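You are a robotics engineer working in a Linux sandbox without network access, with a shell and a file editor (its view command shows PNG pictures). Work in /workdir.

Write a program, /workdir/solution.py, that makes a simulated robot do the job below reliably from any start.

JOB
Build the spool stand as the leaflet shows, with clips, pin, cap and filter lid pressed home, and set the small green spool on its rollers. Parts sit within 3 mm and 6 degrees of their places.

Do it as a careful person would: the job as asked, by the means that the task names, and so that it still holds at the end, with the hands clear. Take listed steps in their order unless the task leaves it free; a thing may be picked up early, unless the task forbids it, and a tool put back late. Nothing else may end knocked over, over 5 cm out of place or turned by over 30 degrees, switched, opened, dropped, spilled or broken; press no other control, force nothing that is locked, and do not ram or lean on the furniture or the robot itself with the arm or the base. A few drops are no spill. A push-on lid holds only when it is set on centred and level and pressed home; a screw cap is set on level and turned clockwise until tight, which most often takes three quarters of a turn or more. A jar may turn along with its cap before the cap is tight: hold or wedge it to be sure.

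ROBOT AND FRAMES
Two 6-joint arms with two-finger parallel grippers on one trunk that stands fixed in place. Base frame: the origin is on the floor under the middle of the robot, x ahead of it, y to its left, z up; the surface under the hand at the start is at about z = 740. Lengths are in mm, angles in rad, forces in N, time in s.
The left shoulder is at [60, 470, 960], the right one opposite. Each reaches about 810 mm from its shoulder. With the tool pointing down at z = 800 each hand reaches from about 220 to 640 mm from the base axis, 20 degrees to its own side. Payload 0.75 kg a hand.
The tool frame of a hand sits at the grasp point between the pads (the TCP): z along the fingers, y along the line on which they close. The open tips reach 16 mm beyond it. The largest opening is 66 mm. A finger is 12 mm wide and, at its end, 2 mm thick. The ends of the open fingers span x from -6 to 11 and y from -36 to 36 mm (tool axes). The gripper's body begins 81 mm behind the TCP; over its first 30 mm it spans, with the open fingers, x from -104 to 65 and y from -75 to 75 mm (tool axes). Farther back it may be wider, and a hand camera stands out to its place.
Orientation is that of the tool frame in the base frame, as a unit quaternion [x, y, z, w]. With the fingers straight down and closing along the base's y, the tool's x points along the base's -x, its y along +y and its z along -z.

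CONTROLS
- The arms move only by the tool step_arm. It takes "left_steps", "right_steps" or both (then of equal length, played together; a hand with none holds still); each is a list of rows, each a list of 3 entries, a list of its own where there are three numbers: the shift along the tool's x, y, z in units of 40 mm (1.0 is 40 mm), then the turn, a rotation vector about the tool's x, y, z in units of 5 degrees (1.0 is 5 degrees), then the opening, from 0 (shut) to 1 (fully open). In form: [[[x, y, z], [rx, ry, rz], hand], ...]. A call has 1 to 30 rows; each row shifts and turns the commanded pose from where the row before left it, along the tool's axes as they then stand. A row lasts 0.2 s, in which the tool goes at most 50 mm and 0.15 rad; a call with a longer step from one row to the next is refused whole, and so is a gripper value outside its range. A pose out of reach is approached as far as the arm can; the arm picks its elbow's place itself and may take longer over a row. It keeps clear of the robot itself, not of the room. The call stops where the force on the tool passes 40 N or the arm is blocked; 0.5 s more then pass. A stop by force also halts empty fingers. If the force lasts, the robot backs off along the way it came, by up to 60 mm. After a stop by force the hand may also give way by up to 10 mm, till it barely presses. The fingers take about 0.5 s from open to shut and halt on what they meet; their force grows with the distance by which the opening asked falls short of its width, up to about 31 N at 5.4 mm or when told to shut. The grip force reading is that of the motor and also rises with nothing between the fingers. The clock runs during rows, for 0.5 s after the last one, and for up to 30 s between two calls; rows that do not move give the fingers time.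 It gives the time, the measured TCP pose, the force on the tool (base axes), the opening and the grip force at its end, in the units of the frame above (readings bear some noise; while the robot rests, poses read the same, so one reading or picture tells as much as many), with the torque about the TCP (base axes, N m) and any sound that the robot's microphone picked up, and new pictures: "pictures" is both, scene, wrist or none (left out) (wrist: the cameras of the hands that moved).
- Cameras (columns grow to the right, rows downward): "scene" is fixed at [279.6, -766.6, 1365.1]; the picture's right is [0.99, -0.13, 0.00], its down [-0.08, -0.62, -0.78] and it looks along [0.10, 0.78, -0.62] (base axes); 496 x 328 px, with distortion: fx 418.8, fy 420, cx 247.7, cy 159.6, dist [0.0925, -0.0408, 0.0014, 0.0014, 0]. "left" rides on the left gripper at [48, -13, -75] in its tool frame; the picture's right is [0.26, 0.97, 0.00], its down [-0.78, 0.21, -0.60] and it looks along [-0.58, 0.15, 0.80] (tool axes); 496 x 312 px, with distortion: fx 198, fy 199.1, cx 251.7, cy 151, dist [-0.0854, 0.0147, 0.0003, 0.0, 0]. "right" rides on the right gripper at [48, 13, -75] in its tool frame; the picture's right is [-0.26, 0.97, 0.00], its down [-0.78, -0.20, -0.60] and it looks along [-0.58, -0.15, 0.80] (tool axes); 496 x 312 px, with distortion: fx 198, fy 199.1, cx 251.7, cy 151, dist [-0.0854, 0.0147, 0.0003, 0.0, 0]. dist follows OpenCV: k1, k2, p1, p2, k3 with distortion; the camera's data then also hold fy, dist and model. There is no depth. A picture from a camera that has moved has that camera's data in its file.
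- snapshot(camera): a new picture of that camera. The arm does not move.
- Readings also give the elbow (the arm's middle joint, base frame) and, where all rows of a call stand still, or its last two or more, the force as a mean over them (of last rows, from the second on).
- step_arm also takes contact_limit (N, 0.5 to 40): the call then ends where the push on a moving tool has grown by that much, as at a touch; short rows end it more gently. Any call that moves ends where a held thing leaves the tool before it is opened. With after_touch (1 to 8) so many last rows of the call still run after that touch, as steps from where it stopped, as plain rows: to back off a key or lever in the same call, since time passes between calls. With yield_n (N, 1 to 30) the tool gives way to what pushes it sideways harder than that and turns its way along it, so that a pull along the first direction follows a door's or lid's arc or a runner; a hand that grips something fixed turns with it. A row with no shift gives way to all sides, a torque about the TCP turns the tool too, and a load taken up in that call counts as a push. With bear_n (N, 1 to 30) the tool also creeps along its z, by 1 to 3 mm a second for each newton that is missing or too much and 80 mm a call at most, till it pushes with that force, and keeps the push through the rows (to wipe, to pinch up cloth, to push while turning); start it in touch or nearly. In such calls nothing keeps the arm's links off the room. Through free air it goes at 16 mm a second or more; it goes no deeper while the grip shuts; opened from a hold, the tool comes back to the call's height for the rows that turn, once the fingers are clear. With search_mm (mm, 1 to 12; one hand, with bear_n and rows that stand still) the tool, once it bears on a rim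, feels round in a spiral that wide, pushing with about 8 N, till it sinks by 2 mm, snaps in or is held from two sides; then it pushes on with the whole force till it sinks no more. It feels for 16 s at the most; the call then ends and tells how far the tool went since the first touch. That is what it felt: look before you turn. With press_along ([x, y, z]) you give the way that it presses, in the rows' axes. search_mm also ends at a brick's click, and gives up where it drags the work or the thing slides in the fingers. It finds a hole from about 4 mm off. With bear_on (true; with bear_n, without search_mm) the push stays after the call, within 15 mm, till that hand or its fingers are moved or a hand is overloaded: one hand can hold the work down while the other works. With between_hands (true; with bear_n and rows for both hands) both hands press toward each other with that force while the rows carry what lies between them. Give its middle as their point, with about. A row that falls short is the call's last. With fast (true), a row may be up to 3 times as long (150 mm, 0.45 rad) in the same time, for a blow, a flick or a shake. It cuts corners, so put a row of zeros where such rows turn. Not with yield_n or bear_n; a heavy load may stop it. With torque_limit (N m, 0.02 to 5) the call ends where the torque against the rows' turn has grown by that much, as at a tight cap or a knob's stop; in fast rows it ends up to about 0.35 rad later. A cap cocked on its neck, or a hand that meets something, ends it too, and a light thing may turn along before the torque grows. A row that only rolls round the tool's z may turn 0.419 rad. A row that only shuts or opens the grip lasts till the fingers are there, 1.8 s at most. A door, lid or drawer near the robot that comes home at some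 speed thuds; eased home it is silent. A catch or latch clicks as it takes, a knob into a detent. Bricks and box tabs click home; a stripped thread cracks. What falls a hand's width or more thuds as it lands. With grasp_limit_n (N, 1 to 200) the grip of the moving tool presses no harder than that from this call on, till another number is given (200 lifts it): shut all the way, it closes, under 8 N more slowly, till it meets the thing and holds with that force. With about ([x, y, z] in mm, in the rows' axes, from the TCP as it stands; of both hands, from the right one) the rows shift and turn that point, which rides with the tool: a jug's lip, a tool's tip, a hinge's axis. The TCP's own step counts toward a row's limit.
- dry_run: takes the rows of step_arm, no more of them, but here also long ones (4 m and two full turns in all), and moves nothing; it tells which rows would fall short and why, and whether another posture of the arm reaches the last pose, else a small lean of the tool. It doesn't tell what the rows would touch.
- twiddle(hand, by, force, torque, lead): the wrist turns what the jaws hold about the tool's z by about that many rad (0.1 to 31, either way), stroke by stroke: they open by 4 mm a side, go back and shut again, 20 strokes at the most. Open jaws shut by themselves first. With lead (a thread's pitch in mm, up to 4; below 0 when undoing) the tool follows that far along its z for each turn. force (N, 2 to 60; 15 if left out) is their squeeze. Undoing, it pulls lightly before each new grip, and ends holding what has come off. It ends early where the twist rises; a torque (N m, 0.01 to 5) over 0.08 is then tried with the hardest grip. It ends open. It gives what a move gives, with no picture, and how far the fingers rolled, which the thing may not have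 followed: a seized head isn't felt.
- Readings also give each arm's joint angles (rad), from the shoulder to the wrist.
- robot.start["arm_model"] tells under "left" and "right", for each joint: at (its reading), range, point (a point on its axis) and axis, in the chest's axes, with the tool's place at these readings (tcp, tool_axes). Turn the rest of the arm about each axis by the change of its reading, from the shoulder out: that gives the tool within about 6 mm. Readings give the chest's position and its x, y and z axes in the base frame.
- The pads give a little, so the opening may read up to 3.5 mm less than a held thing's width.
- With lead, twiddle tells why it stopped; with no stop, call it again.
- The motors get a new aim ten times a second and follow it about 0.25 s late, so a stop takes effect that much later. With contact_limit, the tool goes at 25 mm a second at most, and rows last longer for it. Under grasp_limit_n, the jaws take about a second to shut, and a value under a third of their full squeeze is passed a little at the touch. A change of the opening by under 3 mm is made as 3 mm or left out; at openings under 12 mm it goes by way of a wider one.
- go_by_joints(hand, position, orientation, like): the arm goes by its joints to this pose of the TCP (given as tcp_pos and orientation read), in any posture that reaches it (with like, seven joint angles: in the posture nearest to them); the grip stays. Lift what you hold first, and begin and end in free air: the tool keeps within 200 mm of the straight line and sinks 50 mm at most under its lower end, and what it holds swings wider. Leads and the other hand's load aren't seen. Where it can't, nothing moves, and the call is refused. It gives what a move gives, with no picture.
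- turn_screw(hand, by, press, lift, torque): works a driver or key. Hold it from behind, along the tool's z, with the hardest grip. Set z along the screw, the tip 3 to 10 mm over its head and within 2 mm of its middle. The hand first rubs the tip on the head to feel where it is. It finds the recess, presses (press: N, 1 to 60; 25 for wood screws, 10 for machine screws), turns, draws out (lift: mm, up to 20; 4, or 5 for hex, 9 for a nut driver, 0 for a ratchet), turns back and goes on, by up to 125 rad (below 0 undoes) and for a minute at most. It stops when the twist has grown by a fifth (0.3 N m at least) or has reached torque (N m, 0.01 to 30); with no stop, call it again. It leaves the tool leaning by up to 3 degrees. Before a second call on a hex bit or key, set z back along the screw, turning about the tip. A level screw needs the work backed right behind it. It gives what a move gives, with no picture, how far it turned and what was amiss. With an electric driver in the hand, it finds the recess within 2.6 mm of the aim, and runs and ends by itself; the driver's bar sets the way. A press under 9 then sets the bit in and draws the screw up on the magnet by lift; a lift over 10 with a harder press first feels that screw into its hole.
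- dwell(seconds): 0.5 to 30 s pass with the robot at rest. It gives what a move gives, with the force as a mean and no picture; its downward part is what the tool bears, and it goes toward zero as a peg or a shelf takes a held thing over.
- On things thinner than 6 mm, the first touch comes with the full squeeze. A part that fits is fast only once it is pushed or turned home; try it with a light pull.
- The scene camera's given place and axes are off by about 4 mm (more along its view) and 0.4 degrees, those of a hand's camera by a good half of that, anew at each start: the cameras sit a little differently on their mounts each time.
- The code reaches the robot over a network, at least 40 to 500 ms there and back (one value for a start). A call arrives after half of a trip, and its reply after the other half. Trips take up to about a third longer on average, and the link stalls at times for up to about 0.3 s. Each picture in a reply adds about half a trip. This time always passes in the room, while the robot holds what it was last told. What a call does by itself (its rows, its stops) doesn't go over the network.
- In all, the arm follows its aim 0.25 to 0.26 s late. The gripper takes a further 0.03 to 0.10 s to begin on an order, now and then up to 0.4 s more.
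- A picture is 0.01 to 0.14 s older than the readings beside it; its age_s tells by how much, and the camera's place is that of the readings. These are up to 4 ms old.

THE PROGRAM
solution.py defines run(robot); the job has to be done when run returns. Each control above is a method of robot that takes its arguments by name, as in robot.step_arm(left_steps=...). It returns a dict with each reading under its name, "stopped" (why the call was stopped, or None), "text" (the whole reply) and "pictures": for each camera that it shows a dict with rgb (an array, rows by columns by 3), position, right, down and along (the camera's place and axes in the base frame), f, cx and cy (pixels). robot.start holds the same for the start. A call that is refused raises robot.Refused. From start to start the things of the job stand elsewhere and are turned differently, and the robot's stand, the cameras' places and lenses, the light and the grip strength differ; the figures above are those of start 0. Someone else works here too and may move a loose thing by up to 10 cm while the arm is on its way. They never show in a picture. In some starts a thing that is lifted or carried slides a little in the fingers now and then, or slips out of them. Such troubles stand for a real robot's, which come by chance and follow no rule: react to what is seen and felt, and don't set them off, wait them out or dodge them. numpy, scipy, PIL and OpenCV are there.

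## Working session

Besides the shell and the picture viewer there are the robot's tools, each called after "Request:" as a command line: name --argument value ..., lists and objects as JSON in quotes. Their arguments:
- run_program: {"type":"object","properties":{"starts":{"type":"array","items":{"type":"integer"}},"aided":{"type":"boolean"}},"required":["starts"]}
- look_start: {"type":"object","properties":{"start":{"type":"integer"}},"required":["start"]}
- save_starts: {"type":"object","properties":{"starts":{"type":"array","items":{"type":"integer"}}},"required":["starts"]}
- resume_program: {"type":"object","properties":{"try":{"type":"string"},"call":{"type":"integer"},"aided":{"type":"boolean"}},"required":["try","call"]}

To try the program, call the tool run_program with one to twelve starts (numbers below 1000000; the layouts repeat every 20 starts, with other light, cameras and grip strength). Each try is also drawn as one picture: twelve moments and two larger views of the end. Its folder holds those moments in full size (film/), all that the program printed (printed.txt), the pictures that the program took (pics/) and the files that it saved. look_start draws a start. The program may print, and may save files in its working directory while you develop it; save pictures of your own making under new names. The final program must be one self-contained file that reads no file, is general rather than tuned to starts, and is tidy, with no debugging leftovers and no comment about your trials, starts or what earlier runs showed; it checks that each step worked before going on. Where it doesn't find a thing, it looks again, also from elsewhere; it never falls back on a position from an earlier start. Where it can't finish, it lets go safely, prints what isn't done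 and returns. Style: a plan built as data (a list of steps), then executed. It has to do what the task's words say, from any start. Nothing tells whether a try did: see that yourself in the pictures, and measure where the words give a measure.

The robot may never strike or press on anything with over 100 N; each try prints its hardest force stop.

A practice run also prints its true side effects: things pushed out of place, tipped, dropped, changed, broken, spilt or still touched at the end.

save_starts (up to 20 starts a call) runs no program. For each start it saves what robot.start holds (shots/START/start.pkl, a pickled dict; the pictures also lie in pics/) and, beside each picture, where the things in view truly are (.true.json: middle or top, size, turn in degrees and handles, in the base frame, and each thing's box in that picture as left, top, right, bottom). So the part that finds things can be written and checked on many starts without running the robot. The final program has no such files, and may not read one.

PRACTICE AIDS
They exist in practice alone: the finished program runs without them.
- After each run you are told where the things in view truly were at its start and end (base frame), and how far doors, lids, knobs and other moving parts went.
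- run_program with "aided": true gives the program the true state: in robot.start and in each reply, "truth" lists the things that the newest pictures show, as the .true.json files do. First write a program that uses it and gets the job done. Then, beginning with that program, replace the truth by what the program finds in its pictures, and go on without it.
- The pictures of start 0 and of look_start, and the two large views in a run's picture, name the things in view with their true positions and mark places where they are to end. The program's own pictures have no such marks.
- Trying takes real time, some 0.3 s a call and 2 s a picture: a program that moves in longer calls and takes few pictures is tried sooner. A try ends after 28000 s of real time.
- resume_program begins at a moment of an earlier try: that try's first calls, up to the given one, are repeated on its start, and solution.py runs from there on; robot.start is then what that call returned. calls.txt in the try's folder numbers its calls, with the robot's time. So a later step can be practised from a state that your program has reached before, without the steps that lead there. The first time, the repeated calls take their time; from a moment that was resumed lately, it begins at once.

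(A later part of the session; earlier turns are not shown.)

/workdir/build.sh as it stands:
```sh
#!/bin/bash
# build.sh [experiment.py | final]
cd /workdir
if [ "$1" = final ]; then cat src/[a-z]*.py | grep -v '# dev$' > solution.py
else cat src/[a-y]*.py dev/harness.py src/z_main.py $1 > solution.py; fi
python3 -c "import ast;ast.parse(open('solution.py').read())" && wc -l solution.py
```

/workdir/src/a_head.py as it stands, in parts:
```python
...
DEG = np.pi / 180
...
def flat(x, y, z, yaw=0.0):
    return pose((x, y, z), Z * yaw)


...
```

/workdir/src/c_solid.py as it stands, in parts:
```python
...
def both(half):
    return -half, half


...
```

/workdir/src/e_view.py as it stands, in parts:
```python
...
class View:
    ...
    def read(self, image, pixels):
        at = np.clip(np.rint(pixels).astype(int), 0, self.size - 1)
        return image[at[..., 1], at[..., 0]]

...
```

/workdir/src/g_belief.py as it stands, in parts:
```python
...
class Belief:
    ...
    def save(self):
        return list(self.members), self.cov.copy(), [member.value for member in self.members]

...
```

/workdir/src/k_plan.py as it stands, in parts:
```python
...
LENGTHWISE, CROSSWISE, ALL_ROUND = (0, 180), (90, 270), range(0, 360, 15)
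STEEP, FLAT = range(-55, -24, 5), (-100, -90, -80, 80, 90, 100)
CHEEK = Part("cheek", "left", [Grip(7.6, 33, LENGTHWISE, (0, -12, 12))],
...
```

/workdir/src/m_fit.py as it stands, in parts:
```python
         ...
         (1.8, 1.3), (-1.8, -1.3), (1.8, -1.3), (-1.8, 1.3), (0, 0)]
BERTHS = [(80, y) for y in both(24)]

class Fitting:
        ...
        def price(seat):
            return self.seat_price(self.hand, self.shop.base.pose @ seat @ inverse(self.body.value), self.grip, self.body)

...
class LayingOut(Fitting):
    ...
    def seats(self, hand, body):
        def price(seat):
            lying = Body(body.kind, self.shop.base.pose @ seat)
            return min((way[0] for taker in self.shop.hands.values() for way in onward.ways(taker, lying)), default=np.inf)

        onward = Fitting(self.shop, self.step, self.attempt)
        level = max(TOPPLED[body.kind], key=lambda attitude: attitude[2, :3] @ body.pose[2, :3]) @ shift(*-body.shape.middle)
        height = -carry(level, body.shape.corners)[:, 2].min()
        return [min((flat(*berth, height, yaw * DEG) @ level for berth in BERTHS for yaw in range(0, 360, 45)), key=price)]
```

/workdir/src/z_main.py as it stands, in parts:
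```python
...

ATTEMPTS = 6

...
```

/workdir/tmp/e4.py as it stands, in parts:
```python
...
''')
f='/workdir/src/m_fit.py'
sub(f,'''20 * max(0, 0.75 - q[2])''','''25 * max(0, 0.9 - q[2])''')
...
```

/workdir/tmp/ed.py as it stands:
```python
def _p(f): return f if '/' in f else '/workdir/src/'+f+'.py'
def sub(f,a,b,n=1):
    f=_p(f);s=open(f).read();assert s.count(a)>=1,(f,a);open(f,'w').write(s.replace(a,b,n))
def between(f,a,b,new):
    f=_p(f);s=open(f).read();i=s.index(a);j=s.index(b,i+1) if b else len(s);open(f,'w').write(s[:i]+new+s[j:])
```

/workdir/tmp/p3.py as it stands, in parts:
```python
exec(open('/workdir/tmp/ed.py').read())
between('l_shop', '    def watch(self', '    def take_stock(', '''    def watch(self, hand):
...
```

```bash
cd /workdir && cat src/a_head.py src/d_shapes.py src/f_arm.py src/g_belief.py dev/drop.py tmp/d1.py
```

```text
"""Builds the spool stand with two arms, guided by the hand cameras.

Lengths are in mm, angles in rad unless a name says degrees; poses are 4x4 matrices.
"""
from collections import Counter
from contextlib import suppress
from dataclasses import dataclass
from functools import partial

import cv2
import numpy as np
from scipy import ndimage, sparse
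from scipy.sparse.csgraph import dijkstra
from scipy.spatial import ConvexHull, KDTree
from scipy.spatial.transform import Rotation

# ---------------------------------------------------------------- poses

DEG = np.pi / 180
X, Y, Z = np.eye(3)


def pose(position=(0, 0, 0), turn=(0, 0, 0)):
    """A pose from a position and a rotation vector or matrix."""
    turn = np.asarray(turn, float)
    T = np.eye(4)
    T[:3, :3] = turn if turn.ndim == 2 else cv2.Rodrigues(turn)[0]
    T[:3, 3] = position
    return T


def shift(x=0.0, y=0.0, z=0.0):
    return pose((x, y, z))


def spin(axis, angle):
    return pose(turn=np.asarray(axis, float) * angle)


def inverse(T):
    return pose(-T[:3, :3].T @ T[:3, 3], T[:3, :3].T)


def carry(T, points):
    return np.asarray(points, float) @ T[:3, :3].T + T[:3, 3]


def rotvec(T):
    return Rotation.from_matrix(T[:3, :3]).as_rotvec()


def gap(A, B):
    """Shift and turn, in the outer axes, that take pose A to pose B."""
    return np.r_[B[:3, 3] - A[:3, 3], rotvec(B[:3, :3] @ A[:3, :3].T)]


def nudge(T, step):
    """Pose T shifted and turned about its own origin, in the outer axes."""
    return pose(T[:3, 3] + step[:3], pose(turn=step[3:])[:3, :3] @ T[:3, :3])


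def heading(T):
    return np.arctan2(T[1, 0], T[0, 0])


def tilt(T):
    """The angle between a pose's z axis and the vertical."""
    return np.arccos(np.clip(T[2, 2], -1, 1))


def flat(x, y, z, yaw=0.0):
    return pose((x, y, z), Z * yaw)


def wrap(angle, period=2 * np.pi):
    return (angle + period / 2) % period - period / 2


def skew(v):
    return np.cross(np.eye(3), v)


def unit(v):
    return v / np.maximum(np.linalg.norm(v, axis=-1, keepdims=True), 1e-12)


# ---------------------------------------------------------------- the parts

TABLE_Z, TRAY_Z, DECK_Z = 740.0, 744.0, 760.0
CRADLE_X, SLOT_Y, POT_X, PIN_X, NOTCH_X = -47.5, 34.0, 51.5, 100.5, 38.0
FINGER_TIP = np.array([[10.4, -0.1, 15.3], [0.4, -0.1, 15.3], [10.4, 1.7, 15.3], [0.4, 1.7, 15.3]])
FINGER_WAIST = np.array([[23.5, 5.7, -44], [-21.1, 5.9, -44], [21.8, 28.6, -44], [-10, 20, -44]])
FINGER_ROOT = np.array([[x, y, z] for x, z in ((24, -43), (29, -47), (28.5, -52), (17.5, -72), (-3, -72), (-21, -55), (-20, -43))
                        for y in (8 + x / 7.5, 27.2)])


def rounded_plate(x, y, z, corner, **more):
    posts = [post(2 * corner, z, u * (x - corner), v * (y - corner), **more) for u in (1, -1) for v in (1, -1)]
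    return [box(both(x), both(y - corner), z, **more), box(both(x - corner), both(y), z, **more)] + posts


def make_shapes():
    """Wheels have their origin on their axis, the base on its top face, the others in the middle of their foot."""
    hole = dict(cut=True, edges="top")
    neck = (FINGER_TIP + FINGER_WAIST) / 2
    fingers = {(name, side): Shape("black", [Hull(np.vstack(ends) * (1, side, 1))])
               for name, ends in (("tip", (FINGER_TIP, neck)), ("blade", (neck, FINGER_WAIST))) for side in (1, -1)}
    return {
        **fingers,
        "base": Shape("white", rounded_plate(122.5, 50, (-20, 0), 10.5, edges="top") + [
            box((CRADLE_X - 50, CRADLE_X + 50), (y - 4.2, y + 4.2), (-14, 0), **hole) for y in both(SLOT_Y)] + [
            post(31, (-14, 0), POT_X, **hole), post(8.6, (-14, 0), PIN_X, **hole)]),
        "cheek": Shape("orange", [box(both(49.5), both(3.8), (0, 52))] + [
            box((x - 4.4, x + 4.4), both(3.8), (30.7, 52), cut=True) for x in both(NOTCH_X)]),
        "roller": Shape("purple", [shaft(22, both(25.5)), shaft(28, (25.5, 28.5)), shaft(28, (-28.5, -25.5)),
                                   shaft(8, both(40), colour="steel", edges="none")]),
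        "clip": Shape("blue", [box(both(8.8), both(7), (10, 24)), box(both(4.2), both(3.6), (0, 10), edges="none")]),
        "pot": Shape("teal", [post(30, (0, 34)), post(24, (3, 34), **hole)]),
        "wad": Shape("yellow", [post(22, (0, 30))]),
        "lid": Shape("teal", [post(36, (0, 16))]),
        "pin": Shape("steel", [post(8, (0.5, 39.2)), post(7.4, (39.2, 40), colour="black", edges="top")]),
        "holder": Shape("steel", [box(both(7), both(7), (0, 12), colour="grey"), post(8, (0, 39.2)),
                                  box(both(4.9), both(4.9), (11, 12.05), colour="black", edges="top")]),
        "pulley": Shape("red", [post(32, (0, 3.6)), post(26, (3.6, 10.4)), post(32, (10.4, 14)),
                                post(9, (0, 14), **hole)]),
        "cap": Shape("yellow", [post(16, (0, 15))]),
        "spool": Shape("green", [shaft(140, (19.5, 22.5), colour="black"), shaft(140, (-22.5, -19.5), colour="black"),
                                 shaft(128, both(19.5), edges="none")]),
    }


SHAPES = make_shapes()
SYMMETRY = {"base": 360, "cheek": 180, "roller": 180, "clip": 180, "spool": 180, "holder": 90}
# The attitudes, besides the upright one, in which a part that has fallen tends to lie.
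TOPPLED = {"cheek": [spin(X, 90 * DEG)], "clip": [spin(X, 90 * DEG), spin(Y, 90 * DEG)], "wad": [spin(Y, 90 * DEG)],
           "spool": [spin(X, angle * DEG) for angle in (90, 70)]}


# ---------------------------------------------------------------- arm kinematics

UPPER_ARM, ELBOW_BEND, FOREARM, HAND_LENGTH = 305.93, 0.1958, 300.0, 199.8
JOINT_RANGES = np.array([[-3.05, 3.05], [-1.81, 1.22], [0.04, 3.1], [-3.05, 3.05], [0.25, 2.19], [-3.05, 3.05]])
JOINT_SPARE = np.array([0.05, 0.04, 0.5, 0.1, 0.08, 0.15])


def shoulder(side):
    return np.array([60.0, 470.0 if side == "left" else -470.0, 960.0])


def links(side, q):
    """The frames that the six joints turn, and the tool's pose."""
    T, frames = pose(shoulder(side)), []
    for axis, angle, length in zip((Z, Y, Y, Z, Y, Z), q + (0, ELBOW_BEND, -ELBOW_BEND, 0, 0, 0),
                                   (0, UPPER_ARM, FOREARM, 0, 0, HAND_LENGTH)):
        T = T @ spin(axis, angle)
        frames.append((T[:3, 3], T[:3, :3] @ axis))
        T = T @ shift(z=length)
    return frames, T


def tool_pose(side, q):
    return links(side, q)[1]


def arm_points(side, T):
    """Points along the forearm and the hand, for a tool pose."""
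    (elbow, _), (wrist, _) = links(side, joints_for(side, T))[0][2:4]
    return np.vstack([np.linspace(elbow, wrist, 8), np.linspace(wrist, T[:3, 3], 6)])


def joint_twists(side, q):
    """Shift of the origin and turn, in the base frame, for each joint's turn (one per column)."""
    return np.array([np.r_[np.cross(point, axis), axis] for point, axis in links(side, q)[0]]).T


def joints_for(side, T):
    """Joint angles for a tool pose, with the elbow up; too far a pose gives a straight arm."""
    wrist = T[:3, 3] - T[:3, 2] * HAND_LENGTH - shoulder(side)
    far = min(np.linalg.norm(wrist), UPPER_ARM + FOREARM - 0.01)
    swing, dip = np.arctan2(wrist[1], wrist[0]), np.arctan2(np.hypot(*wrist[:2]), wrist[2])
    upper, fore = (np.arccos(np.clip((a * a + far * far - b * b) / (2 * a * far), -1, 1))
                   for a, b in ((UPPER_ARM, FOREARM), (FOREARM, UPPER_ARM)))
    M = (spin(Z, swing) @ spin(Y, dip + fore))[:3, :3].T @ T[:3, :3]
    return np.array([swing, dip - upper - ELBOW_BEND, upper + fore + ELBOW_BEND, np.arctan2(M[1, 2], M[0, 2]),
                     np.arccos(np.clip(M[2, 2], -1, 1)), np.arctan2(M[2, 1], -M[2, 0])])


def within_reach(side, T, spare=JOINT_SPARE):
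    """Whether the arm takes this pose with something to spare at each joint."""
    q = joints_for(side, T)
    return bool(((q > JOINT_RANGES[:, 0] + spare) & (q < JOINT_RANGES[:, 1] - spare)).all())


def downward(yaw, lean=0.0):
    """The tool pointing down with its camera looking along yaw, its tips leaning that way."""
    return spin(Z, yaw) @ spin(Y, np.pi - lean)


# ---------------------------------------------------------------- estimates


def spread(shift_mm, turn_degrees):
    """Standard deviations of a pose."""
    return np.r_[np.broadcast_to(shift_mm, 3), np.broadcast_to(turn_degrees, 3) * DEG]


class Belief:
    """One joint Gaussian over the errors of all estimates, six numbers each."""

    def __init__(self):
        self.members, self.cov = [], np.zeros((0, 0))

    def slot(self, member):
        start = 6 * self.members.index(member)
        return slice(start, start + 6)

    def reset(self, member, sigma):
        """Forgets what was known of a member, or takes it in."""
        if member not in self.members:
            self.members.append(member)
            self.cov = np.pad(self.cov, (0, 6))
        self.fade(member, 0.0)
        self.doubt(member, sigma)

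    def fade(self, member, kept):
        self.cov[self.slot(member)] *= kept
        self.cov[:, self.slot(member)] *= kept

    def doubt(self, member, sigma):
        """Adds uncertainty, given as standard deviations or as rows of independent shifts and turns."""
        rows = np.diag(sigma) if np.ndim(sigma) == 1 else sigma
        self.cov[self.slot(member), self.slot(member)] += rows.T @ rows

    def drop(self, member):
        kept = np.delete(np.arange(len(self.cov)), self.slot(member))
        self.cov = self.cov[np.ix_(kept, kept)]
        self.members.remove(member)

    def hand_over(self, body, carrier):
        """From now on the body moves with another carrier."""
        twists, T = self.twists(body), body.pose
        body.carrier, body.value = carrier, T if carrier is None else inverse(carrier.pose) @ T
        change = np.eye(len(self.cov))
        change[self.slot(body)] = np.linalg.solve(body.twists()[0][1], twists - self.twists(carrier))
        self.cov = change @ self.cov @ change.T

    def correct(self, step):
        for member, part in zip(self.members, step.reshape(-1, 6)):
            member.correct(part)

    def save(self):
        return list(self.members), self.cov.copy(), [member.value for member in self.members]

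    def restore(self, saved):
        self.members, self.cov = list(saved[0]), saved[1].copy()
        for member, value in zip(self.members, saved[2]):
            member.value = value

    def twists(self, thing):
        """The twist of a body or hand in the base frame by each of the estimated numbers."""
        twists = np.zeros((6, len(self.cov)))
        while thing is not None:
            for member, part in thing.twists():
                if member in self.members:
                    twists[:, self.slot(member)] += part
            thing = thing.carrier
        return twists

    def slopes(self, camera, body):
        """The twist of a body in a camera's frame by each of the estimated numbers."""
        return adjoint(inverse(camera.pose)) @ (self.twists(body) - self.twists(camera))


def adjoint(T):
    """Takes twists (shift of the origin, turn) out of the frame that T places."""
    return np.block([[T[:3, :3], skew(T[:3, 3]) @ T[:3, :3]], [np.zeros((3, 3)), T[:3, :3]]])


@dataclass(eq=False)
class Angles:
    """What has to be added to an arm's joint readings."""
    value: np.ndarray

    def correct(self, step):
        self.value = self.value + step


@dataclass(eq=False)
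class Body:
    """A thing with its pose in the frame of what carries it: a hand, another body, or None for the room."""
    kind: object
    value: np.ndarray
    carrier: object = None
    sightings: int = 0

    @property
    def pose(self):
        return self.value if self.carrier is None else self.carrier.pose @ self.value

    @property
    def position(self):
        return self.pose[:3, 3]

    @property
    def upright(self):
        return tilt(self.pose) < 45 * DEG

    @property
    def shape(self):
        return SHAPES[self.kind]

    def correct(self, step):
        self.value = nudge(self.value, step)

    def twists(self):
        return [(self, adjoint(self.pose @ pose(turn=self.value[:3, :3].T)))]



# drops chosen parts in mid-carry (first attempt only); goes on after a failed step
ARMED = []
_getattr = Tap.__getattr__
def _ga(self, name):
    f = _getattr(self, name)
    if name != "step_arm":
        return f
    def call(**k):
        key = [x for x in k if x.endswith('_steps')][0]
        if ARMED and key == ARMED[0][0] + '_steps' and len(k[key]) > 4:
            side, width, frac = ARMED.pop()
            i = int(frac * (len(k[key]) - 2))
            for row in k[key][i:]:
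                row[2] = min(1.0, (width + 14) / 66)
            log('DROP row', i, 'of', len(k[key]))
        return f(**k)
    return call
Tap.__getattr__ = _ga
COUNT = Counter()
RNG = []
_bring = Fitting.bring
def bring(self):
    if self.attempt == 1:
        COUNT[self.part.kind] += 1
        if COUNT[self.part.kind] in DROPS.get(self.part.kind, ()) and self.body.sightings >= 0 and self.grip in self.part.grips:
            ARMED[:] = [(self.hand.side, self.grip.width, RNG[0].uniform(*SPAN))]
    _bring(self)
Fitting.bring = bring
_choose = Fitting.choose
def choose(self, candidates):
    _choose(self, candidates)
    T = [t for t in self.hand.reply.get('truth') or [] if 'tray' not in t['name'] and 'base' not in t['name']]
Fitting.choose = choose
_pick = Fitting.pick
def pick(self):
    T = [t for t in self.hand.reply.get('truth') or [] if 'tray' not in t['name'] and 'base' not in t['name']]
    if T and self.body.kind in self.sight.fallen:
        c = carry(self.body.pose, self.body.shape.middle)
        t = min(T, key=lambda t: np.linalg.norm(np.array(t['centre']) - c))
        log('fallen', self.body.kind, c, 'tilt %.0f' % (tilt(self.body.pose) / DEG), 'true', t['centre'], t['tilt'])
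    _pick(self)
Fitting.pick = pick
SPAN = (0.2, 0.8)
KINDS = None
def run(robot):
    robot = Tap(robot)
    RNG[:] = [np.random.default_rng(int(robot.start['left_tcp_pos'][0] * 10) + SEED)]
    COUNT.clear()
    shop, undone = Shop(robot), [s for s in PLAN if KINDS is None or s.part.kind in KINDS]
    for side in ("right", "left"):
        shop.look_around(side, SURVEY)
    shop.position_base()
    while undone:
        dump(shop, 'ck%03d.pkl' % robot.calls)
        steps = due(shop, undone)
        try:
            carry_out(shop, steps[0], len(steps))
        except Trouble as t:
            print('FAILED', steps[0].name, t)
            if steps[0].part.kind in ('cheek', 'roller'):
                break
        undone.remove(steps[0])
    for hand in shop.hands.values():
        shop.park(hand)
    finish(shop)
SEED = 0
DROPS = {"cheek": (1,)}
KINDS = ("cheek",)
```

```bash
cd /workdir && cat > tmp/p1.py <<'EOF'
exec(open('tmp/ed.py').read())
sub('m_fit', '''        return [min((flat(*berth, height, yaw * DEG) @ level for berth in BERTHS for yaw in range(0, 360, 45)), key=price)]
''', '''        seats = [flat(*berth, height, yaw * DEG) @ level for berth in BERTHS for yaw in range(0, 360, 45)]
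        prices = [price(seat) for seat in seats]
        return [seat for seat, cost in zip(seats, prices) if cost < min(prices) + 25]
''')
sub('m_fit', 'BERTHS = [(80, y) for y in both(24)]', 'BERTHS = [(x, y) for x in (65, 90) for y in both(24)]')
sub('m_fit', 'ATTEMPTS = 6', 'ATTEMPTS = 8') if 'ATTEMPTS = 6' in open('src/m_fit.py').read() else sub('z_main', 'ATTEMPTS = 6', 'ATTEMPTS = 8')
sub('k_plan', '(-100, -90, -80, 80, 90, 100)', '(-110, -100, -90, -80, -70, 70, 80, 90, 100, 110)')
EOF
python3 tmp/p1.py; cat tmp/fl.sh; cat tmp/sum.py | head -50
cat > tmp/d1.py <<'EOF'
DROPS = {"spool": (1,)}
KINDS = ("cheek", "roller", "spool")
SPAN = (0.1, 0.7)
EOF
./build.sh "dev/drop.py tmp/d1.py"
```

```text
#!/bin/bash
# fl.sh run [pattern]: log from the first drop on, condensed
for d in /workdir/runs/$1*/; do echo "## $(basename $d)"; grep -v '^\s*$' $d/printed.txt | awk '/DROP/{f=1} f' | grep -E "${2:-DROP|==|attempt|FAILED|fallen|found|shut|left |Traceback|Error}" | cut -c1-${3:-120}; done
import sys,glob,re
for d in sorted(glob.glob(f'/workdir/runs/{sys.argv[1]}*/')):
    L=[l.rstrip() for l in open(d+'printed.txt') if l.strip()]
    print('##',d.split('/')[-2]);cur='';out=[]
    for l in L:
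        w=l.split()
        if len(w)<2 or w[1]=='found':continue
        if w[1]=='==': out.append(f"{w[0]}:{w[2]}({w[-5][0]}{w[-3]},{w[-1]})");continue
        if w[1] in('try','tamp','press','search'):
            if out: out[-1]+={'try':'t','tamp':'T','search':'s','press':'p'}[w[1]]
            if 'stopped' in l and w[1]!='search': out.append('\n   !'+l[:200]+'\n  ')
        elif w[1] in ('hover','around','shut'):
            if 'False' in l and out: out[-1]+=w[1][0].upper()
        elif w[1]=='seat':
            if ' 0.00 ' in l.split('[')[0] and out: out[-1]+='?'+''.join('01'[x!='0.00'] for x in l.split('[')[0].split()[2:])
        elif w[1]=='load':
            v=[float(x) for x in re.findall(r'-?[\d.]+',l.split('[')[1])]
            out[-1]+='!' if w[2]=='0.00' else '.'
            if max(abs(v[0]),abs(v[2]))>3.5 or abs(v[4])>6: out[-1]+='<%.0f,%.0f,%.0f>'%(v[0],v[2],v[4])
        elif w[1]=='left':
            if 'False' in l: out[-1]+='L'
        elif w[1]=='back': out[-1]+='B%s/%s'%(w[3][:-2],w[5])
        elif 'test of put' in l or 'base unseen' in l or 'is built' in l: pass
        elif w[1] in('aim','slid','route','watch') or w[1:3]==['base','down']: pass
        elif w[1].startswith('base['): out.append('%d things\n  '%l.count('['))
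        else: out.append('\n   !'+l[:150]+'\n  ')
    print('  ',re.sub(r'\n\s*\n','\n',' '.join(out)))
2375 solution.py
```

Request:
run_program --starts '[400,401,402,403,405,407]' --aided true

```text
start 400: the program ran to its end; ended at 578 s after 211 calls; force stops 0; side effects: none; picture: runs/042_start400/film.png
truly, at the start (base frame, mm): spool stand base middle [432.0, 56.0, 750.0], turned 91.0 degrees; side cheek middle [369.0, 394.0, 770.0], turned -84.0 degrees; spool roller middle [399.0, 308.0, 758.0], turned -84.0 degrees; side cheek middle [429.0, 400.0, 770.0], turned -84.0 degrees; spool roller middle [405.0, 253.0, 758.0], turned -84.0 degrees; filter pot middle [434.0, -185.0, 761.0], turned -75.0 degrees; filter wad middle [452.0, -253.0, 759.0], turned -75.0 degrees; guide pulley middle [524.0, -234.0, 751.0], turned -75.0 degrees; small green spool middle [519.0, 357.0, 814.0], turned -84.0 degrees; axle clip middle [360.0, -199.0, 756.0], turned -75.0 degrees; axle clip middle [374.0, -252.0, 756.0], turned -75.0 degrees; axle clip middle [388.0, -305.0, 756.0], turned -75.0 degrees; axle clip middle [402.0, -358.0, 756.0], turned -75.0 degrees; filter lid middle [471.0, -325.0, 752.0], turned -75.0 degrees; pulley pin middle [507.0, -166.0, 764.0], turned -75.0 degrees; pin cap middle [543.0, -306.0, 751.0], turned -75.0 degrees
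truly, at the end (base frame, mm): spool stand base middle [424.0, -13.0, 750.0], turned -24.0 degrees; side cheek middle [366.0, -24.0, 772.0], turned -24.0 degrees; spool roller middle [345.0, 22.0, 780.0], turned -24.0 degrees; side cheek middle [394.0, 38.0, 772.0], turned 156.0 degrees; spool roller middle [414.0, -10.0, 780.0], turned 156.0 degrees; filter pot middle [434.0, -185.0, 761.0], turned -75.0 degrees; guide pulley middle [524.0, -234.0, 751.0], turned -75.0 degrees; small green spool middle [417.0, 351.0, 774.0], turned -76.0 degrees; axle clip middle [360.0, -199.0, 756.0], turned -75.0 degrees; axle clip middle [374.0, -252.0, 756.0], turned -75.0 degrees; axle clip middle [388.0, -305.0, 756.0], turned -75.0 degrees; axle clip middle [402.0, -358.0, 756.0], turned -75.0 degrees; filter lid middle [471.0, -325.0, 752.0], turned -75.0 degrees; pin cap middle [543.0, -306.0, 751.0], turned -75.0 degrees; spool stand parts tray middle [459.0, 351.0, 746.0], turned -84.0 degrees; spool stand fittings tray middle [459.0, -261.0, 748.0], turned -75.0 degrees

start 401: the program ran to its end; ended at 295 s after 129 calls; force stops 0; side effects: none; picture: runs/042_start401/film.png
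truly, at the start (base frame, mm): spool stand base middle [476.0, 100.0, 750.0], turned -74.0 degrees; side cheek middle [331.0, 474.0, 770.0], turned -85.0 degrees; spool roller middle [359.0, 387.0, 758.0], turned -85.0 degrees; side cheek middle [391.0, 479.0, 770.0], turned -85.0 degrees; spool roller middle [364.0, 332.0, 758.0], turned -85.0 degrees; filter pot middle [389.0, -148.0, 761.0], turned -75.0 degrees; filter wad middle [407.0, -215.0, 759.0], turned -75.0 degrees; guide pulley middle [480.0, -195.0, 751.0], turned -75.0 degrees; small green spool middle [481.0, 434.0, 814.0], turned -85.0 degrees; axle clip middle [315.0, -163.0, 756.0], turned -75.0 degrees; axle clip middle [330.0, -216.0, 756.0], turned -75.0 degrees; axle clip middle [344.0, -269.0, 756.0], turned -75.0 degrees; axle clip middle [359.0, -322.0, 756.0], turned -75.0 degrees; filter lid middle [427.0, -287.0, 752.0], turned -75.0 degrees; pulley pin middle [461.0, -128.0, 764.0], turned -75.0 degrees; pin cap middle [500.0, -267.0, 751.0], turned -75.0 degrees
truly, at the end (base frame, mm): spool stand base middle [364.0, 32.0, 750.0], turned -31.0 degrees; side cheek middle [306.0, 27.0, 772.0], turned -31.0 degrees; spool roller middle [291.0, 76.0, 780.0], turned -31.0 degrees; side cheek middle [341.0, 85.0, 772.0], turned 149.0 degrees; spool roller middle [357.0, 37.0, 780.0], turned 149.0 degrees; filter pot middle [389.0, -148.0, 761.0], turned -75.0 degrees; filter wad middle [407.0, -215.0, 759.0], turned -75.0 degrees; guide pulley middle [480.0, -195.0, 751.0], turned -75.0 degrees; small green spool middle [340.0, 83.0, 820.0], turned -20.0 degrees; axle clip middle [315.0, -163.0, 756.0], turned -75.0 degrees; axle clip middle [330.0, -216.0, 756.0], turned -75.0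 degrees; axle clip middle [344.0, -269.0, 756.0], turned -75.0 degrees; axle clip middle [359.0, -322.0, 756.0], turned -75.0 degrees; filter lid middle [427.0, -287.0, 752.0], turned -75.0 degrees; pulley pin middle [461.0, -128.0, 764.0], turned -75.0 degrees; pin cap middle [500.0, -267.0, 751.0], turned -75.0 degrees

start 402: the program ran to its end; ended at 492 s after 189 calls; force stops 0; side effects: none; picture: runs/042_start402/film.png
truly, at the start (base frame, mm): spool stand base middle [427.0, 53.0, 750.0], turned 108.0 degrees; side cheek middle [290.0, 416.0, 770.0], turned -85.0 degrees; spool roller middle [317.0, 329.0, 758.0], turned -85.0 degrees; side cheek middle [350.0, 421.0, 770.0], turned -85.0 degrees; spool roller middle [322.0, 274.0, 758.0], turned -85.0 degrees; filter pot middle [350.0, -186.0, 761.0], turned -94.0 degrees; filter wad middle [345.0, -256.0, 759.0], turned -94.0 degrees; guide pulley middle [420.0, -261.0, 751.0], turned -94.0 degrees; small green spool middle [439.0, 375.0, 814.0], turned -85.0 degrees; axle clip middle [275.0, -177.0, 756.0], turned -94.0 degrees; axle clip middle [272.0, -231.0, 756.0], turned -94.0 degrees; axle clip middle [268.0, -286.0, 756.0], turned -94.0 degrees; axle clip middle [265.0, -341.0, 756.0], turned -94.0 degrees; filter lid middle [341.0, -331.0, 752.0], turned -94.0 degrees; pulley pin middle [425.0, -191.0, 764.0], turned -94.0 degrees; pin cap middle [415.0, -336.0, 751.0], turned -94.0 degrees
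truly, at the end (base frame, mm): spool stand base middle [331.0, 3.0, 750.0], turned -18.0 degrees; side cheek middle [276.0, -15.0, 772.0], turned -18.0 degrees; spool roller middle [249.0, 28.0, 780.0], turned -18.0 degrees; side cheek middle [296.0, 50.0, 772.0], turned 163.0 degrees; spool roller middle [322.0, 6.0, 780.0], turned 163.0 degrees; filter pot middle [350.0, -186.0, 761.0], turned -94.0 degrees; filter wad middle [345.0, -256.0, 759.0], turned -94.0 degrees; guide pulley middle [420.0, -261.0, 751.0], turned -94.0 degrees; small green spool middle [478.0, 345.0, 774.0], turned -48.0 degrees; axle clip middle [275.0, -177.0, 756.0], turned -94.0 degrees; axle clip middle [272.0, -231.0, 756.0], turned -94.0 degrees; axle clip middle [268.0, -286.0, 756.0], turned -94.0 degrees; axle clip middle [265.0, -341.0, 756.0], turned -94.0 degrees; filter lid middle [341.0, -331.0, 752.0], turned -94.0 degrees; pulley pin middle [425.0, -191.0, 764.0], turned -94.0 degrees; pin cap middle [415.0, -336.0, 751.0], turned -94.0 degrees

start 403: the program ran to its end; ended at 585 s after 230 calls; force stops 0; side effects: none; picture: runs/042_start403/film.png
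truly, at the start (base frame, mm): spool stand base middle [486.0, 37.0, 750.0], turned 67.0 degrees; side cheek middle [345.0, 430.0, 770.0], turned -87.0 degrees; spool roller middle [369.0, 342.0, 758.0], turned -87.0 degrees; side cheek middle [405.0, 433.0, 770.0], turned -87.0 degrees; spool roller middle [372.0, 287.0, 758.0], turned -87.0 degrees; filter pot middle [432.0, -186.0, 761.0], turned -80.0 degrees; filter wad middle [443.0, -255.0, 759.0], turned -80.0 degrees; guide pulley middle [517.0, -242.0, 751.0], turned -80.0 degrees; small green spool middle [493.0, 383.0, 814.0], turned -87.0 degrees; axle clip middle [357.0, -193.0, 756.0], turned -80.0 degrees; axle clip middle [366.0, -247.0, 756.0], turned -80.0 degrees; axle clip middle [375.0, -302.0, 756.0], turned -80.0 degrees; axle clip middle [384.0, -356.0, 756.0], turned -80.0 degrees; filter lid middle [456.0, -329.0, 752.0], turned -80.0 degrees; pulley pin middle [506.0, -173.0, 764.0], turned -80.0 degrees; pin cap middle [530.0, -316.0, 751.0], turned -80.0 degrees
truly, at the end (base frame, mm): spool stand base middle [404.0, -32.0, 750.0], turned -30.0 degrees; side cheek middle [346.0, -38.0, 772.0], turned -30.0 degrees; spool roller middle [330.0, 11.0, 780.0], turned -29.0 degrees; side cheek middle [380.0, 22.0, 772.0], turned 150.0 degrees; spool roller middle [395.0, -28.0, 780.0], turned 151.0 degrees; filter pot middle [432.0, -189.0, 761.0], turned -81.0 degrees; filter wad middle [443.0, -258.0, 759.0], turned -81.0 degrees; guide pulley middle [517.0, -246.0, 751.0], turned -81.0 degrees; small green spool middle [506.0, 200.0, 762.0], turned -45.0 degrees; axle clip middle [357.0, -197.0, 756.0], turned -81.0 degrees; axle clip middle [366.0, -251.0, 756.0], turned -81.0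 degrees; axle clip middle [375.0, -305.0, 756.0], turned -81.0 degrees; axle clip middle [383.0, -359.0, 756.0], turned -81.0 degrees; filter lid middle [455.0, -332.0, 752.0], turned -81.0 degrees; pulley pin middle [506.0, -178.0, 764.0], turned -81.0 degrees; pin cap middle [529.0, -321.0, 751.0], turned -81.0 degrees

start 405: the program ran to its end; ended at 557 s after 204 calls; force stops 0; side effects: none; picture: runs/042_start405/film.png
truly, at the start (base frame, mm): spool stand base middle [409.0, 137.0, 750.0], turned -95.0 degrees; side cheek middle [311.0, 520.0, 770.0], turned -86.0 degrees; spool roller middle [337.0, 432.0, 758.0], turned -86.0 degrees; side cheek middle [371.0, 524.0, 770.0], turned -86.0 degrees; spool roller middle [341.0, 378.0, 758.0], turned -86.0 degrees; filter pot middle [420.0, -88.0, 761.0], turned -87.0 degrees; filter wad middle [424.0, -158.0, 759.0], turned -87.0 degrees; guide pulley middle [498.0, -154.0, 751.0], turned -87.0 degrees; small green spool middle [460.0, 476.0, 814.0], turned -86.0 degrees; axle clip middle [345.0, -87.0, 756.0], turned -87.0 degrees; axle clip middle [348.0, -142.0, 756.0], turned -87.0 degrees; axle clip middle [350.0, -197.0, 756.0], turned -87.0 degrees; axle clip middle [353.0, -252.0, 756.0], turned -87.0 degrees; filter lid middle [427.0, -233.0, 752.0], turned -87.0 degrees; pulley pin middle [495.0, -84.0, 764.0], turned -87.0 degrees; pin cap middle [502.0, -229.0, 751.0], turned -87.0 degrees
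truly, at the end (base frame, mm): spool stand base middle [371.0, 20.0, 750.0], turned -5.0 degrees; side cheek middle [321.0, -10.0, 772.0], turned 175.0 degrees; spool roller middle [286.0, 26.0, 780.0], turned -5.0 degrees; side cheek middle [327.0, 58.0, 772.0], turned 175.0 degrees; spool roller middle [362.0, 19.0, 780.0], turned 175.0 degrees; filter pot middle [420.0, -89.0, 761.0], turned -87.0 degrees; filter wad middle [423.0, -159.0, 759.0], turned -87.0 degrees; guide pulley middle [498.0, -155.0, 751.0], turned -87.0 degrees; small green spool middle [486.0, 438.0, 774.0], turned -49.0 degrees; axle clip middle [345.0, -88.0, 756.0], turned -87.0 degrees; axle clip middle [347.0, -143.0, 756.0], turned -87.0 degrees; axle clip middle [350.0, -198.0, 756.0], turned -87.0 degrees; axle clip middle [353.0, -253.0, 756.0], turned -87.0 degrees; filter lid middle [427.0, -234.0, 752.0], turned -87.0 degrees; pulley pin middle [495.0, -85.0, 764.0], turned -87.0 degrees; pin cap middle [502.0, -230.0, 751.0], turned -87.0 degrees

start 407: the program ran to its end; ended at 467 s after 223 calls; force stops 0; side effects: none; picture: runs/042_start407/film.png
truly, at the start (base frame, mm): spool stand base middle [428.0, -7.0, 750.0], turned 112.0 degrees; side cheek middle [311.0, 330.0, 770.0], turned -78.0 degrees; spool roller middle [349.0, 247.0, 758.0], turned -78.0 degrees; side cheek middle [369.0, 342.0, 770.0], turned -78.0 degrees; spool roller middle [361.0, 193.0, 758.0], turned -78.0 degrees; filter pot middle [410.0, -217.0, 761.0], turned -83.0 degrees; filter wad middle [419.0, -287.0, 759.0], turned -83.0 degrees; guide pulley middle [494.0, -277.0, 751.0], turned -83.0 degrees; small green spool middle [464.0, 308.0, 814.0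], turned -78.0 degrees; axle clip middle [335.0, -222.0, 756.0], turned -83.0 degrees; axle clip middle [342.0, -277.0, 756.0], turned -83.0 degrees; axle clip middle [350.0, -331.0, 756.0], turned -83.0 degrees; axle clip middle [357.0, -386.0, 756.0], turned -83.0 degrees; filter lid middle [429.0, -361.0, 752.0], turned -83.0 degrees; pulley pin middle [485.0, -208.0, 764.0], turned -83.0 degrees; pin cap middle [504.0, -351.0, 751.0], turned -83.0 degrees
truly, at the end (base frame, mm): spool stand base middle [386.0, -28.0, 750.0], turned -13.0 degrees; side cheek middle [332.0, -50.0, 772.0], turned -13.0 degrees; spool roller middle [302.0, -8.0, 780.0], turned -13.0 degrees; spool roller middle [377.0, -26.0, 780.0], turned 167.0 degrees; filter pot middle [410.0, -217.0, 761.0], turned -83.0 degrees; filter wad middle [419.0, -287.0, 759.0], turned -83.0 degrees; guide pulley middle [494.0, -277.0, 751.0], turned -83.0 degrees; small green spool middle [340.0, -17.0, 851.0], turned -13.0 degrees; axle clip middle [335.0, -222.0, 756.0], turned -83.0 degrees; axle clip middle [342.0, -277.0, 756.0], turned -83.0 degrees; axle clip middle [350.0, -331.0, 756.0], turned -83.0 degrees; axle clip middle [357.0, -386.0, 756.0], turned -83.0 degrees; filter lid middle [429.0, -361.0, 752.0], turned -83.0 degrees; pulley pin middle [485.0, -208.0, 764.0], turned -83.0 degrees; pin cap middle [504.0, -351.0, 751.0], turned -83.0 degrees; spool stand fittings tray middle [426.0, -296.0, 748.0], turned -83.0 degrees
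```

```bash
cd /workdir && tmp/fl.sh 042; python3 - <<'EOF'
import glob
from PIL import Image
ims=[]
for d in sorted(glob.glob('runs/042*')):
    f=sorted(glob.glob(d+'/film/*'))
    print(d,len(f),f[-1].split('/')[-1], Image.open(f[-1]).size)
EOF
```

```text
## 042_start400
104 DROP row 1 of 14
spool on the rollers, attempt 1: the part is not in the fingers
114 found spool [396.6 326.3 790.1] 0.70 0.73
118 == spool on the rollers left price 55 lean 17/81*
spool on the rollers, attempt 2: the part is not as it was
124 found holder [341.4 253.9 744. ] 0.81 0.59
129 found spool [415.5 355.3 774.9] 1.00 0.86
130 found holder [330.2 303.3 744. ] 0.64 0.52
130 == spool on the rollers left price 55 lean 10/81*
spool on the rollers, attempt 3: the part is not as it was
144 found spool [415.4 355.6 774.4] 1.00 0.85
145 == spool on the rollers left price 54 lean 10/81*
spool on the rollers, attempt 4: the part is not as it was
159 found spool [414.9 355.9 775.1] 1.00 0.91
160 found holder [334.2 304.2 744. ] 0.65 0.48
160 == spool on the rollers left price 54 lean 10/81*
spool on the rollers, attempt 5: the part is not as it was
167 found holder [444.  472.6 744. ] 0.82 0.45
174 found spool [415.9 355.6 774.7] 1.00 0.89
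175 == spool on the rollers left price 54 lean 10/81*
spool on the rollers, attempt 6: the part is not as it was
182 found holder [451.1 474.  744. ] 0.87 0.49
189 found spool [415.2 355.8 774.9] 1.00 0.89
190 == spool on the rollers left price 55 lean 10/81*
spool on the rollers, attempt 7: the part is not as it was
196 found holder [340.2 272.9 744. ] 0.85 0.63
204 found spool [416.2 356.1 774.4] 1.00 0.85
205 found holder [334.4 298.7 744. ] 0.79 0.51
205 == spool on the rollers left price 55 lean 10/81*
spool on the rollers, attempt 8: the part is not as it was
FAILED spool on the rollers the part is not as it was
## 042_start401
 99 DROP row 8 of 15
spool on the rollers, attempt 1: the part is not in the fingers
104 found spool [513.3 286.  774. ] 1.00 0.91
106 == spool on the rollers left price 54 lean 9/81*
110 fallen spool [514.  286.6 772.5] tilt 83 true [506.0, 293.0, 772.0] 88
113 shut 50.9 27.1 False 0.00 [-1.0 -0.2 0.3 | -0.2 0.1 -0.2]
127 left False 0.00 [0.6 -0.4 -0.0 | -0.0 -0.6 0.2] 
## 042_start402
105 DROP row 5 of 14
spool on the rollers, attempt 1: the part is not in the fingers
117 found spool [454.  320.1 801.3] 0.77 0.81
119 == spool on the rollers left price 54 lean 8/81*
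spool on the rollers, attempt 2: the part is not as it was
123 == spool on the rollers left price 54 lean 9/81*
spool on the rollers, attempt 3: the part is not as it was
131 found spool [467.  341.4 787. ] 0.82 0.65
132 == spool on the rollers left price 54 lean 9/81*
spool on the rollers, attempt 4: the part is not as it was
136 == spool on the rollers left price 54 lean 10/81*
spool on the rollers, attempt 5: the part is not as it was
149 found spool [471.6 345.1 786.6] 0.81 0.65
151 == spool on the rollers left price 54 lean 8/81*
154 fallen spool [470.9 341.2 784.5] tilt 88 true [466.0, 344.0, 774.0] 90
157 shut 0.0 25.4 False 0.00 [-5.9 1.6 -7.0 | 0.8 1.5 -0.5]
spool on the rollers, attempt 6: the part is not in the fingers
168 found spool [473.  340.7 792.3] 0.96 0.80
171 == spool on the rollers left price 54 lean 10/81*
spool on the rollers, attempt 7: the part is not as it was
182 found spool [483.2 338.9 784.5] 0.74 0.74
183 == spool on the rollers left price 54 lean 7/81*
spool on the rollers, attempt 8: the part is not as it was
FAILED spool on the rollers the part is not as it was
## 042_start403
139 DROP row 8 of 14
spool on the rollers, attempt 1: the part is not in the fingers
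144 found spool [507.8 205.1 765.5] 1.00 0.88
146 == spool on the rollers left price 55 lean 10/81*
spool on the rollers, attempt 2: the part is not as it was
158 found spool [508.7 205.6 762.9] 1.00 0.74
159 == spool on the rollers left price 55 lean 11/81*
spool on the rollers, attempt 3: the part is not as it was
171 found spool [508.9 205.6 763.1] 1.00 0.78
172 == spool on the rollers left price 55 lean 10/81*
spool on the rollers, attempt 4: the part is not as it was
184 found spool [508.9 205.7 763.1] 1.00 0.74
185 == spool on the rollers left price 55 lean 11/81*
spool on the rollers, attempt 5: the part is not as it was
197 found spool [508.9 205.6 763.2] 1.00 0.69
198 == spool on the rollers left price 55 lean 11/81*
spool on the rollers, attempt 6: the part is not as it was
210 found spool [509.  205.8 763.3] 1.00 0.73
211 == spool on the rollers left price 55 lean 11/81*
spool on the rollers, attempt 7: the part is not as it was
223 found spool [508.8 206.3 763.9] 1.00 0.71
224 == spool on the rollers left price 55 lean 11/81*
spool on the rollers, attempt 8: the part is not as it was
FAILED spool on the rollers the part is not as it was
## 042_start405
 95 DROP row 5 of 16
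spool on the rollers, attempt 1: the part is not in the fingers
113 found spool [494.8 435.1 774.2] 1.00 0.89
114 == spool on the rollers left price 54 lean 10/80*
spool on the rollers, attempt 2: the part is not as it was
127 found spool [495.6 434.5 774.7] 1.00 0.83
128 == spool on the rollers left price 54 lean 10/80*
spool on the rollers, attempt 3: the part is not as it was
141 found spool [495.2 434.1 774.6] 1.00 0.85
142 == spool on the rollers left price 54 lean 10/80*
spool on the rollers, attempt 4: the part is not as it was
155 found spool [495.4 434.4 774.2] 1.00 0.85
156 == spool on the rollers left price 54 lean 10/80*
spool on the rollers, attempt 5: the part is not as it was
169 found spool [495.2 434.  774.7] 1.00 0.84
170 == spool on the rollers left price 54 lean 10/80*
spool on the rollers, attempt 6: the part is not as it was
183 found spool [495.  434.1 774.5] 1.00 0.83
184 == spool on the rollers left price 54 lean 10/80*
spool on the rollers, attempt 7: the part is not as it was
197 found spool [495.5 434.4 774.2] 1.00 0.87
198 == spool on the rollers left price 54 lean 10/80*
spool on the rollers, attempt 8: the part is not as it was
FAILED spool on the rollers the part is not as it was
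## 042_start407
190 DROP row 4 of 13
spool on the rollers, attempt 1: the part is not in the fingers
202 found spool [409.8 251.6 815.6] 0.98 0.89
204 == spool on the rollers left price 5 lean 10/5
205 fallen spool [409.9 251.2 816. ] tilt 0 true [406.0, 254.0, 814.0] 36
209 shut 44.6 32.7 True 0.90 [-0.4 -0.4 0.1 | -0.1 0.2 0.3]
221 left True 0.99 [-1.6 -1.7 -0.4 | -0.1 0.8 0.2] 
runs/042_start400 12 11_578s.png (640, 400)
runs/042_start401 12 11_295s.png (640, 400)
runs/042_start402 12 11_492s.png (640, 400)
runs/042_start403 12 11_585s.png (640, 400)
runs/042_start405 12 11_557s.png (640, 400)
runs/042_start407 12 11_467s.png (640, 400)
```

```bash
cd /workdir && python3 - <<'EOF'
import glob
from PIL import Image
W=Image.new('RGB',(640*3,400*2))
for i,d in enumerate(sorted(glob.glob('runs/042*'))):
    f=sorted(glob.glob(d+'/film/*'))
    W.paste(Image.open(f[-1]),(640*(i%3),400*(i//3)))
W.resize((1440,600)).save('tmp/o.png')
EOF
ls runs/042_start403 | grep -E 'spool' | head -20; grep -A12 '146 ==' runs/042_start403/printed.txt | grep -v '^\s*$' | cut -c1-150
```

```text
v0133_spool_hover.jpg
v0133_spool_hover.pkl
v0134_spool_around.jpg
v0134_spool_around.pkl
v0138_spool_shut.jpg
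v0138_spool_shut.pkl
v0149_spool_spot.jpg
v0149_spool_spot.pkl
v0162_spool_spot.jpg
v0162_spool_spot.pkl
v0175_spool_spot.jpg
v0175_spool_spot.pkl
v0188_spool_spot.jpg
v0188_spool_spot.pkl
v0201_spool_spot.jpg
v0201_spool_spot.pkl
v0214_spool_spot.jpg
v0214_spool_spot.pkl
v0227_spool_spot.jpg
v0227_spool_spot.pkl
146 == spool on the rollers left price 55 lean 10/81*
149 spot False
150 hover False 0.00 [0.0 0.0 0.0 | 0.0 0.0 0.0]
150 forget spool [507.9 205.6 765. ]
spool on the rollers, attempt 2: the part is not as it was
158 found spool [508.7 205.6 762.9] 1.00 0.74
159 == spool on the rollers left price 55 lean 11/81*
162 spot False
163 hover False 0.00 [0.0 0.0 0.0 | 0.0 0.0 0.0]
163 forget spool [509.1 204.8 761.8]
spool on the rollers, attempt 3: the part is not as it was
171 found spool [508.9 205.6 763.1] 1.00 0.78
172 == spool on the rollers left price 55 lean 10/81*
```

View /workdir/tmp/o.png

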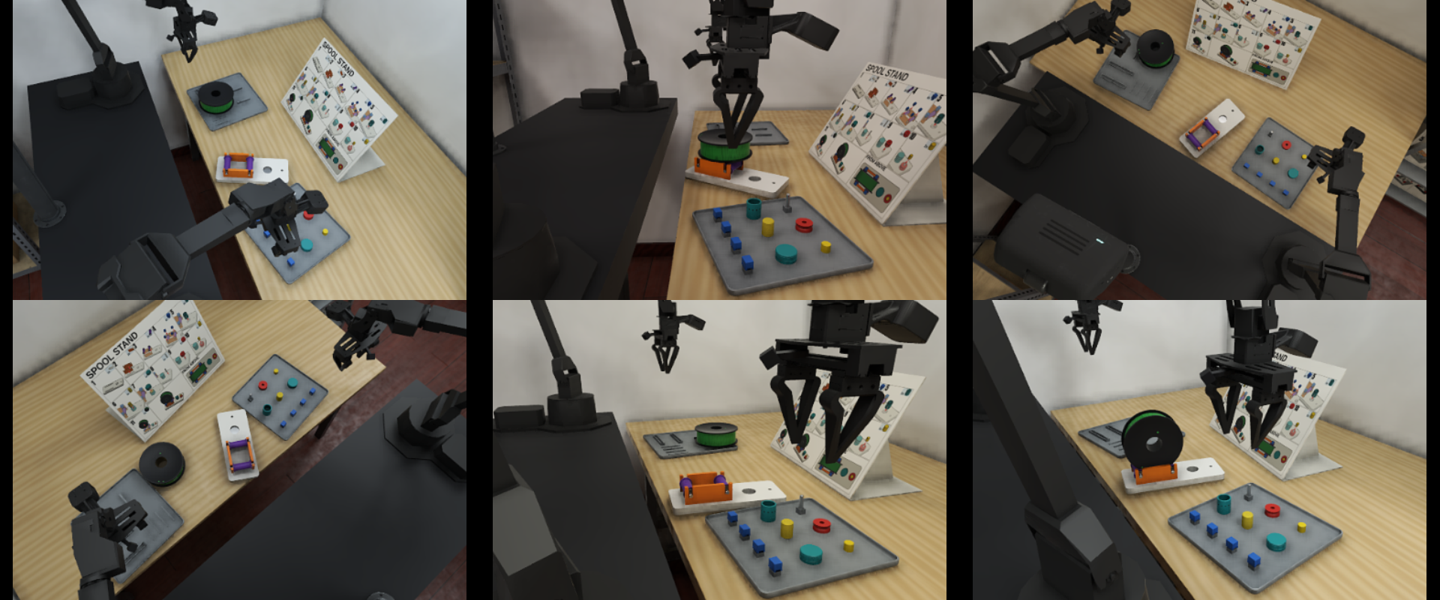

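```bash
cd /workdir && grep -A22 '106 ==' runs/042_start401/printed.txt | grep -v '^\s*$' | cut -c1-150; ls runs/042_start401 | grep -E 'spool.*jpg' | tr '\n' ' '; python3 - <<'EOF'
import glob
from PIL import Image
fs=sorted(glob.glob('runs/042_start401/v*spool*.jpg'))[3:]
fs=fs[:7]+[fs[-1]]+['runs/042_start403/v0149_spool_spot.jpg']
ims=[Image.open(f) for f in fs]
w,h=496,312
W=Image.new('RGB',(w*3,h*3))
for i,m in enumerate(ims): W.paste(m.resize((w,h)),(w*(i%3),h*(i//3)))
W.save('tmp/o.png'); print(fs)
EOF
```

```text
106 == spool on the rollers left price 54 lean 9/81*
109 spot True
110 hover True 0.99 [1.7 1.3 -2.2 | -0.2 0.1 0.9]
110 fallen spool [514.  286.6 772.5] tilt 83 true [506.0, 293.0, 772.0] 88
111 around False 0.00 [1.5 -0.2 1.7 | -0.1 -0.2 0.0]
113 shut 50.9 27.1 False 0.00 [-1.0 -0.2 0.3 | -0.2 0.1 -0.2]
115 seat 0.95 [1.4 3.2 43.1 | 1.5 -0.5 -0.3]
115 load 0.00 [0.6 -0.8 -0.4 | 0.1 0.0 -0.3]
116 seat 0.95 [0.6 0.1 29.2 | 0.2 0.2 0.3]
118 try 18.5 [0.4 -0.3 16.7 | -0.0 -0.1 0.0] [-8.   5.4  1.4] 
120 try 2.5 [0.3 -0.7 0.5 | -0.3 -0.4 0.2] [-6.2  3.4  0.9] 
125 spot False
127 left False 0.00 [0.6 -0.4 -0.0 | -0.0 -0.6 0.2] 
.
v0093_spool_hover.jpg v0094_spool_around.jpg v0098_spool_shut.jpg v0109_spool_spot.jpg v0111_spool_around.jpg v0113_spool_shut.jpg v0115_spool_load.jpg v0115_spool_seat.jpg v0116_spool_seat.jpg v0125_spool_spot.jpg ['runs/042_start401/v0109_spool_spot.jpg', 'runs/042_start401/v0111_spool_around.jpg', 'runs/042_start401/v0113_spool_shut.jpg', 'runs/042_start401/v0115_spool_load.jpg', 'runs/042_start401/v0115_spool_seat.jpg', 'runs/042_start401/v0116_spool_seat.jpg', 'runs/042_start401/v0125_spool_spot.jpg', 'runs/042_start401/v0125_spool_spot.jpg', 'runs/042_start403/v0149_spool_spot.jpg']
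```

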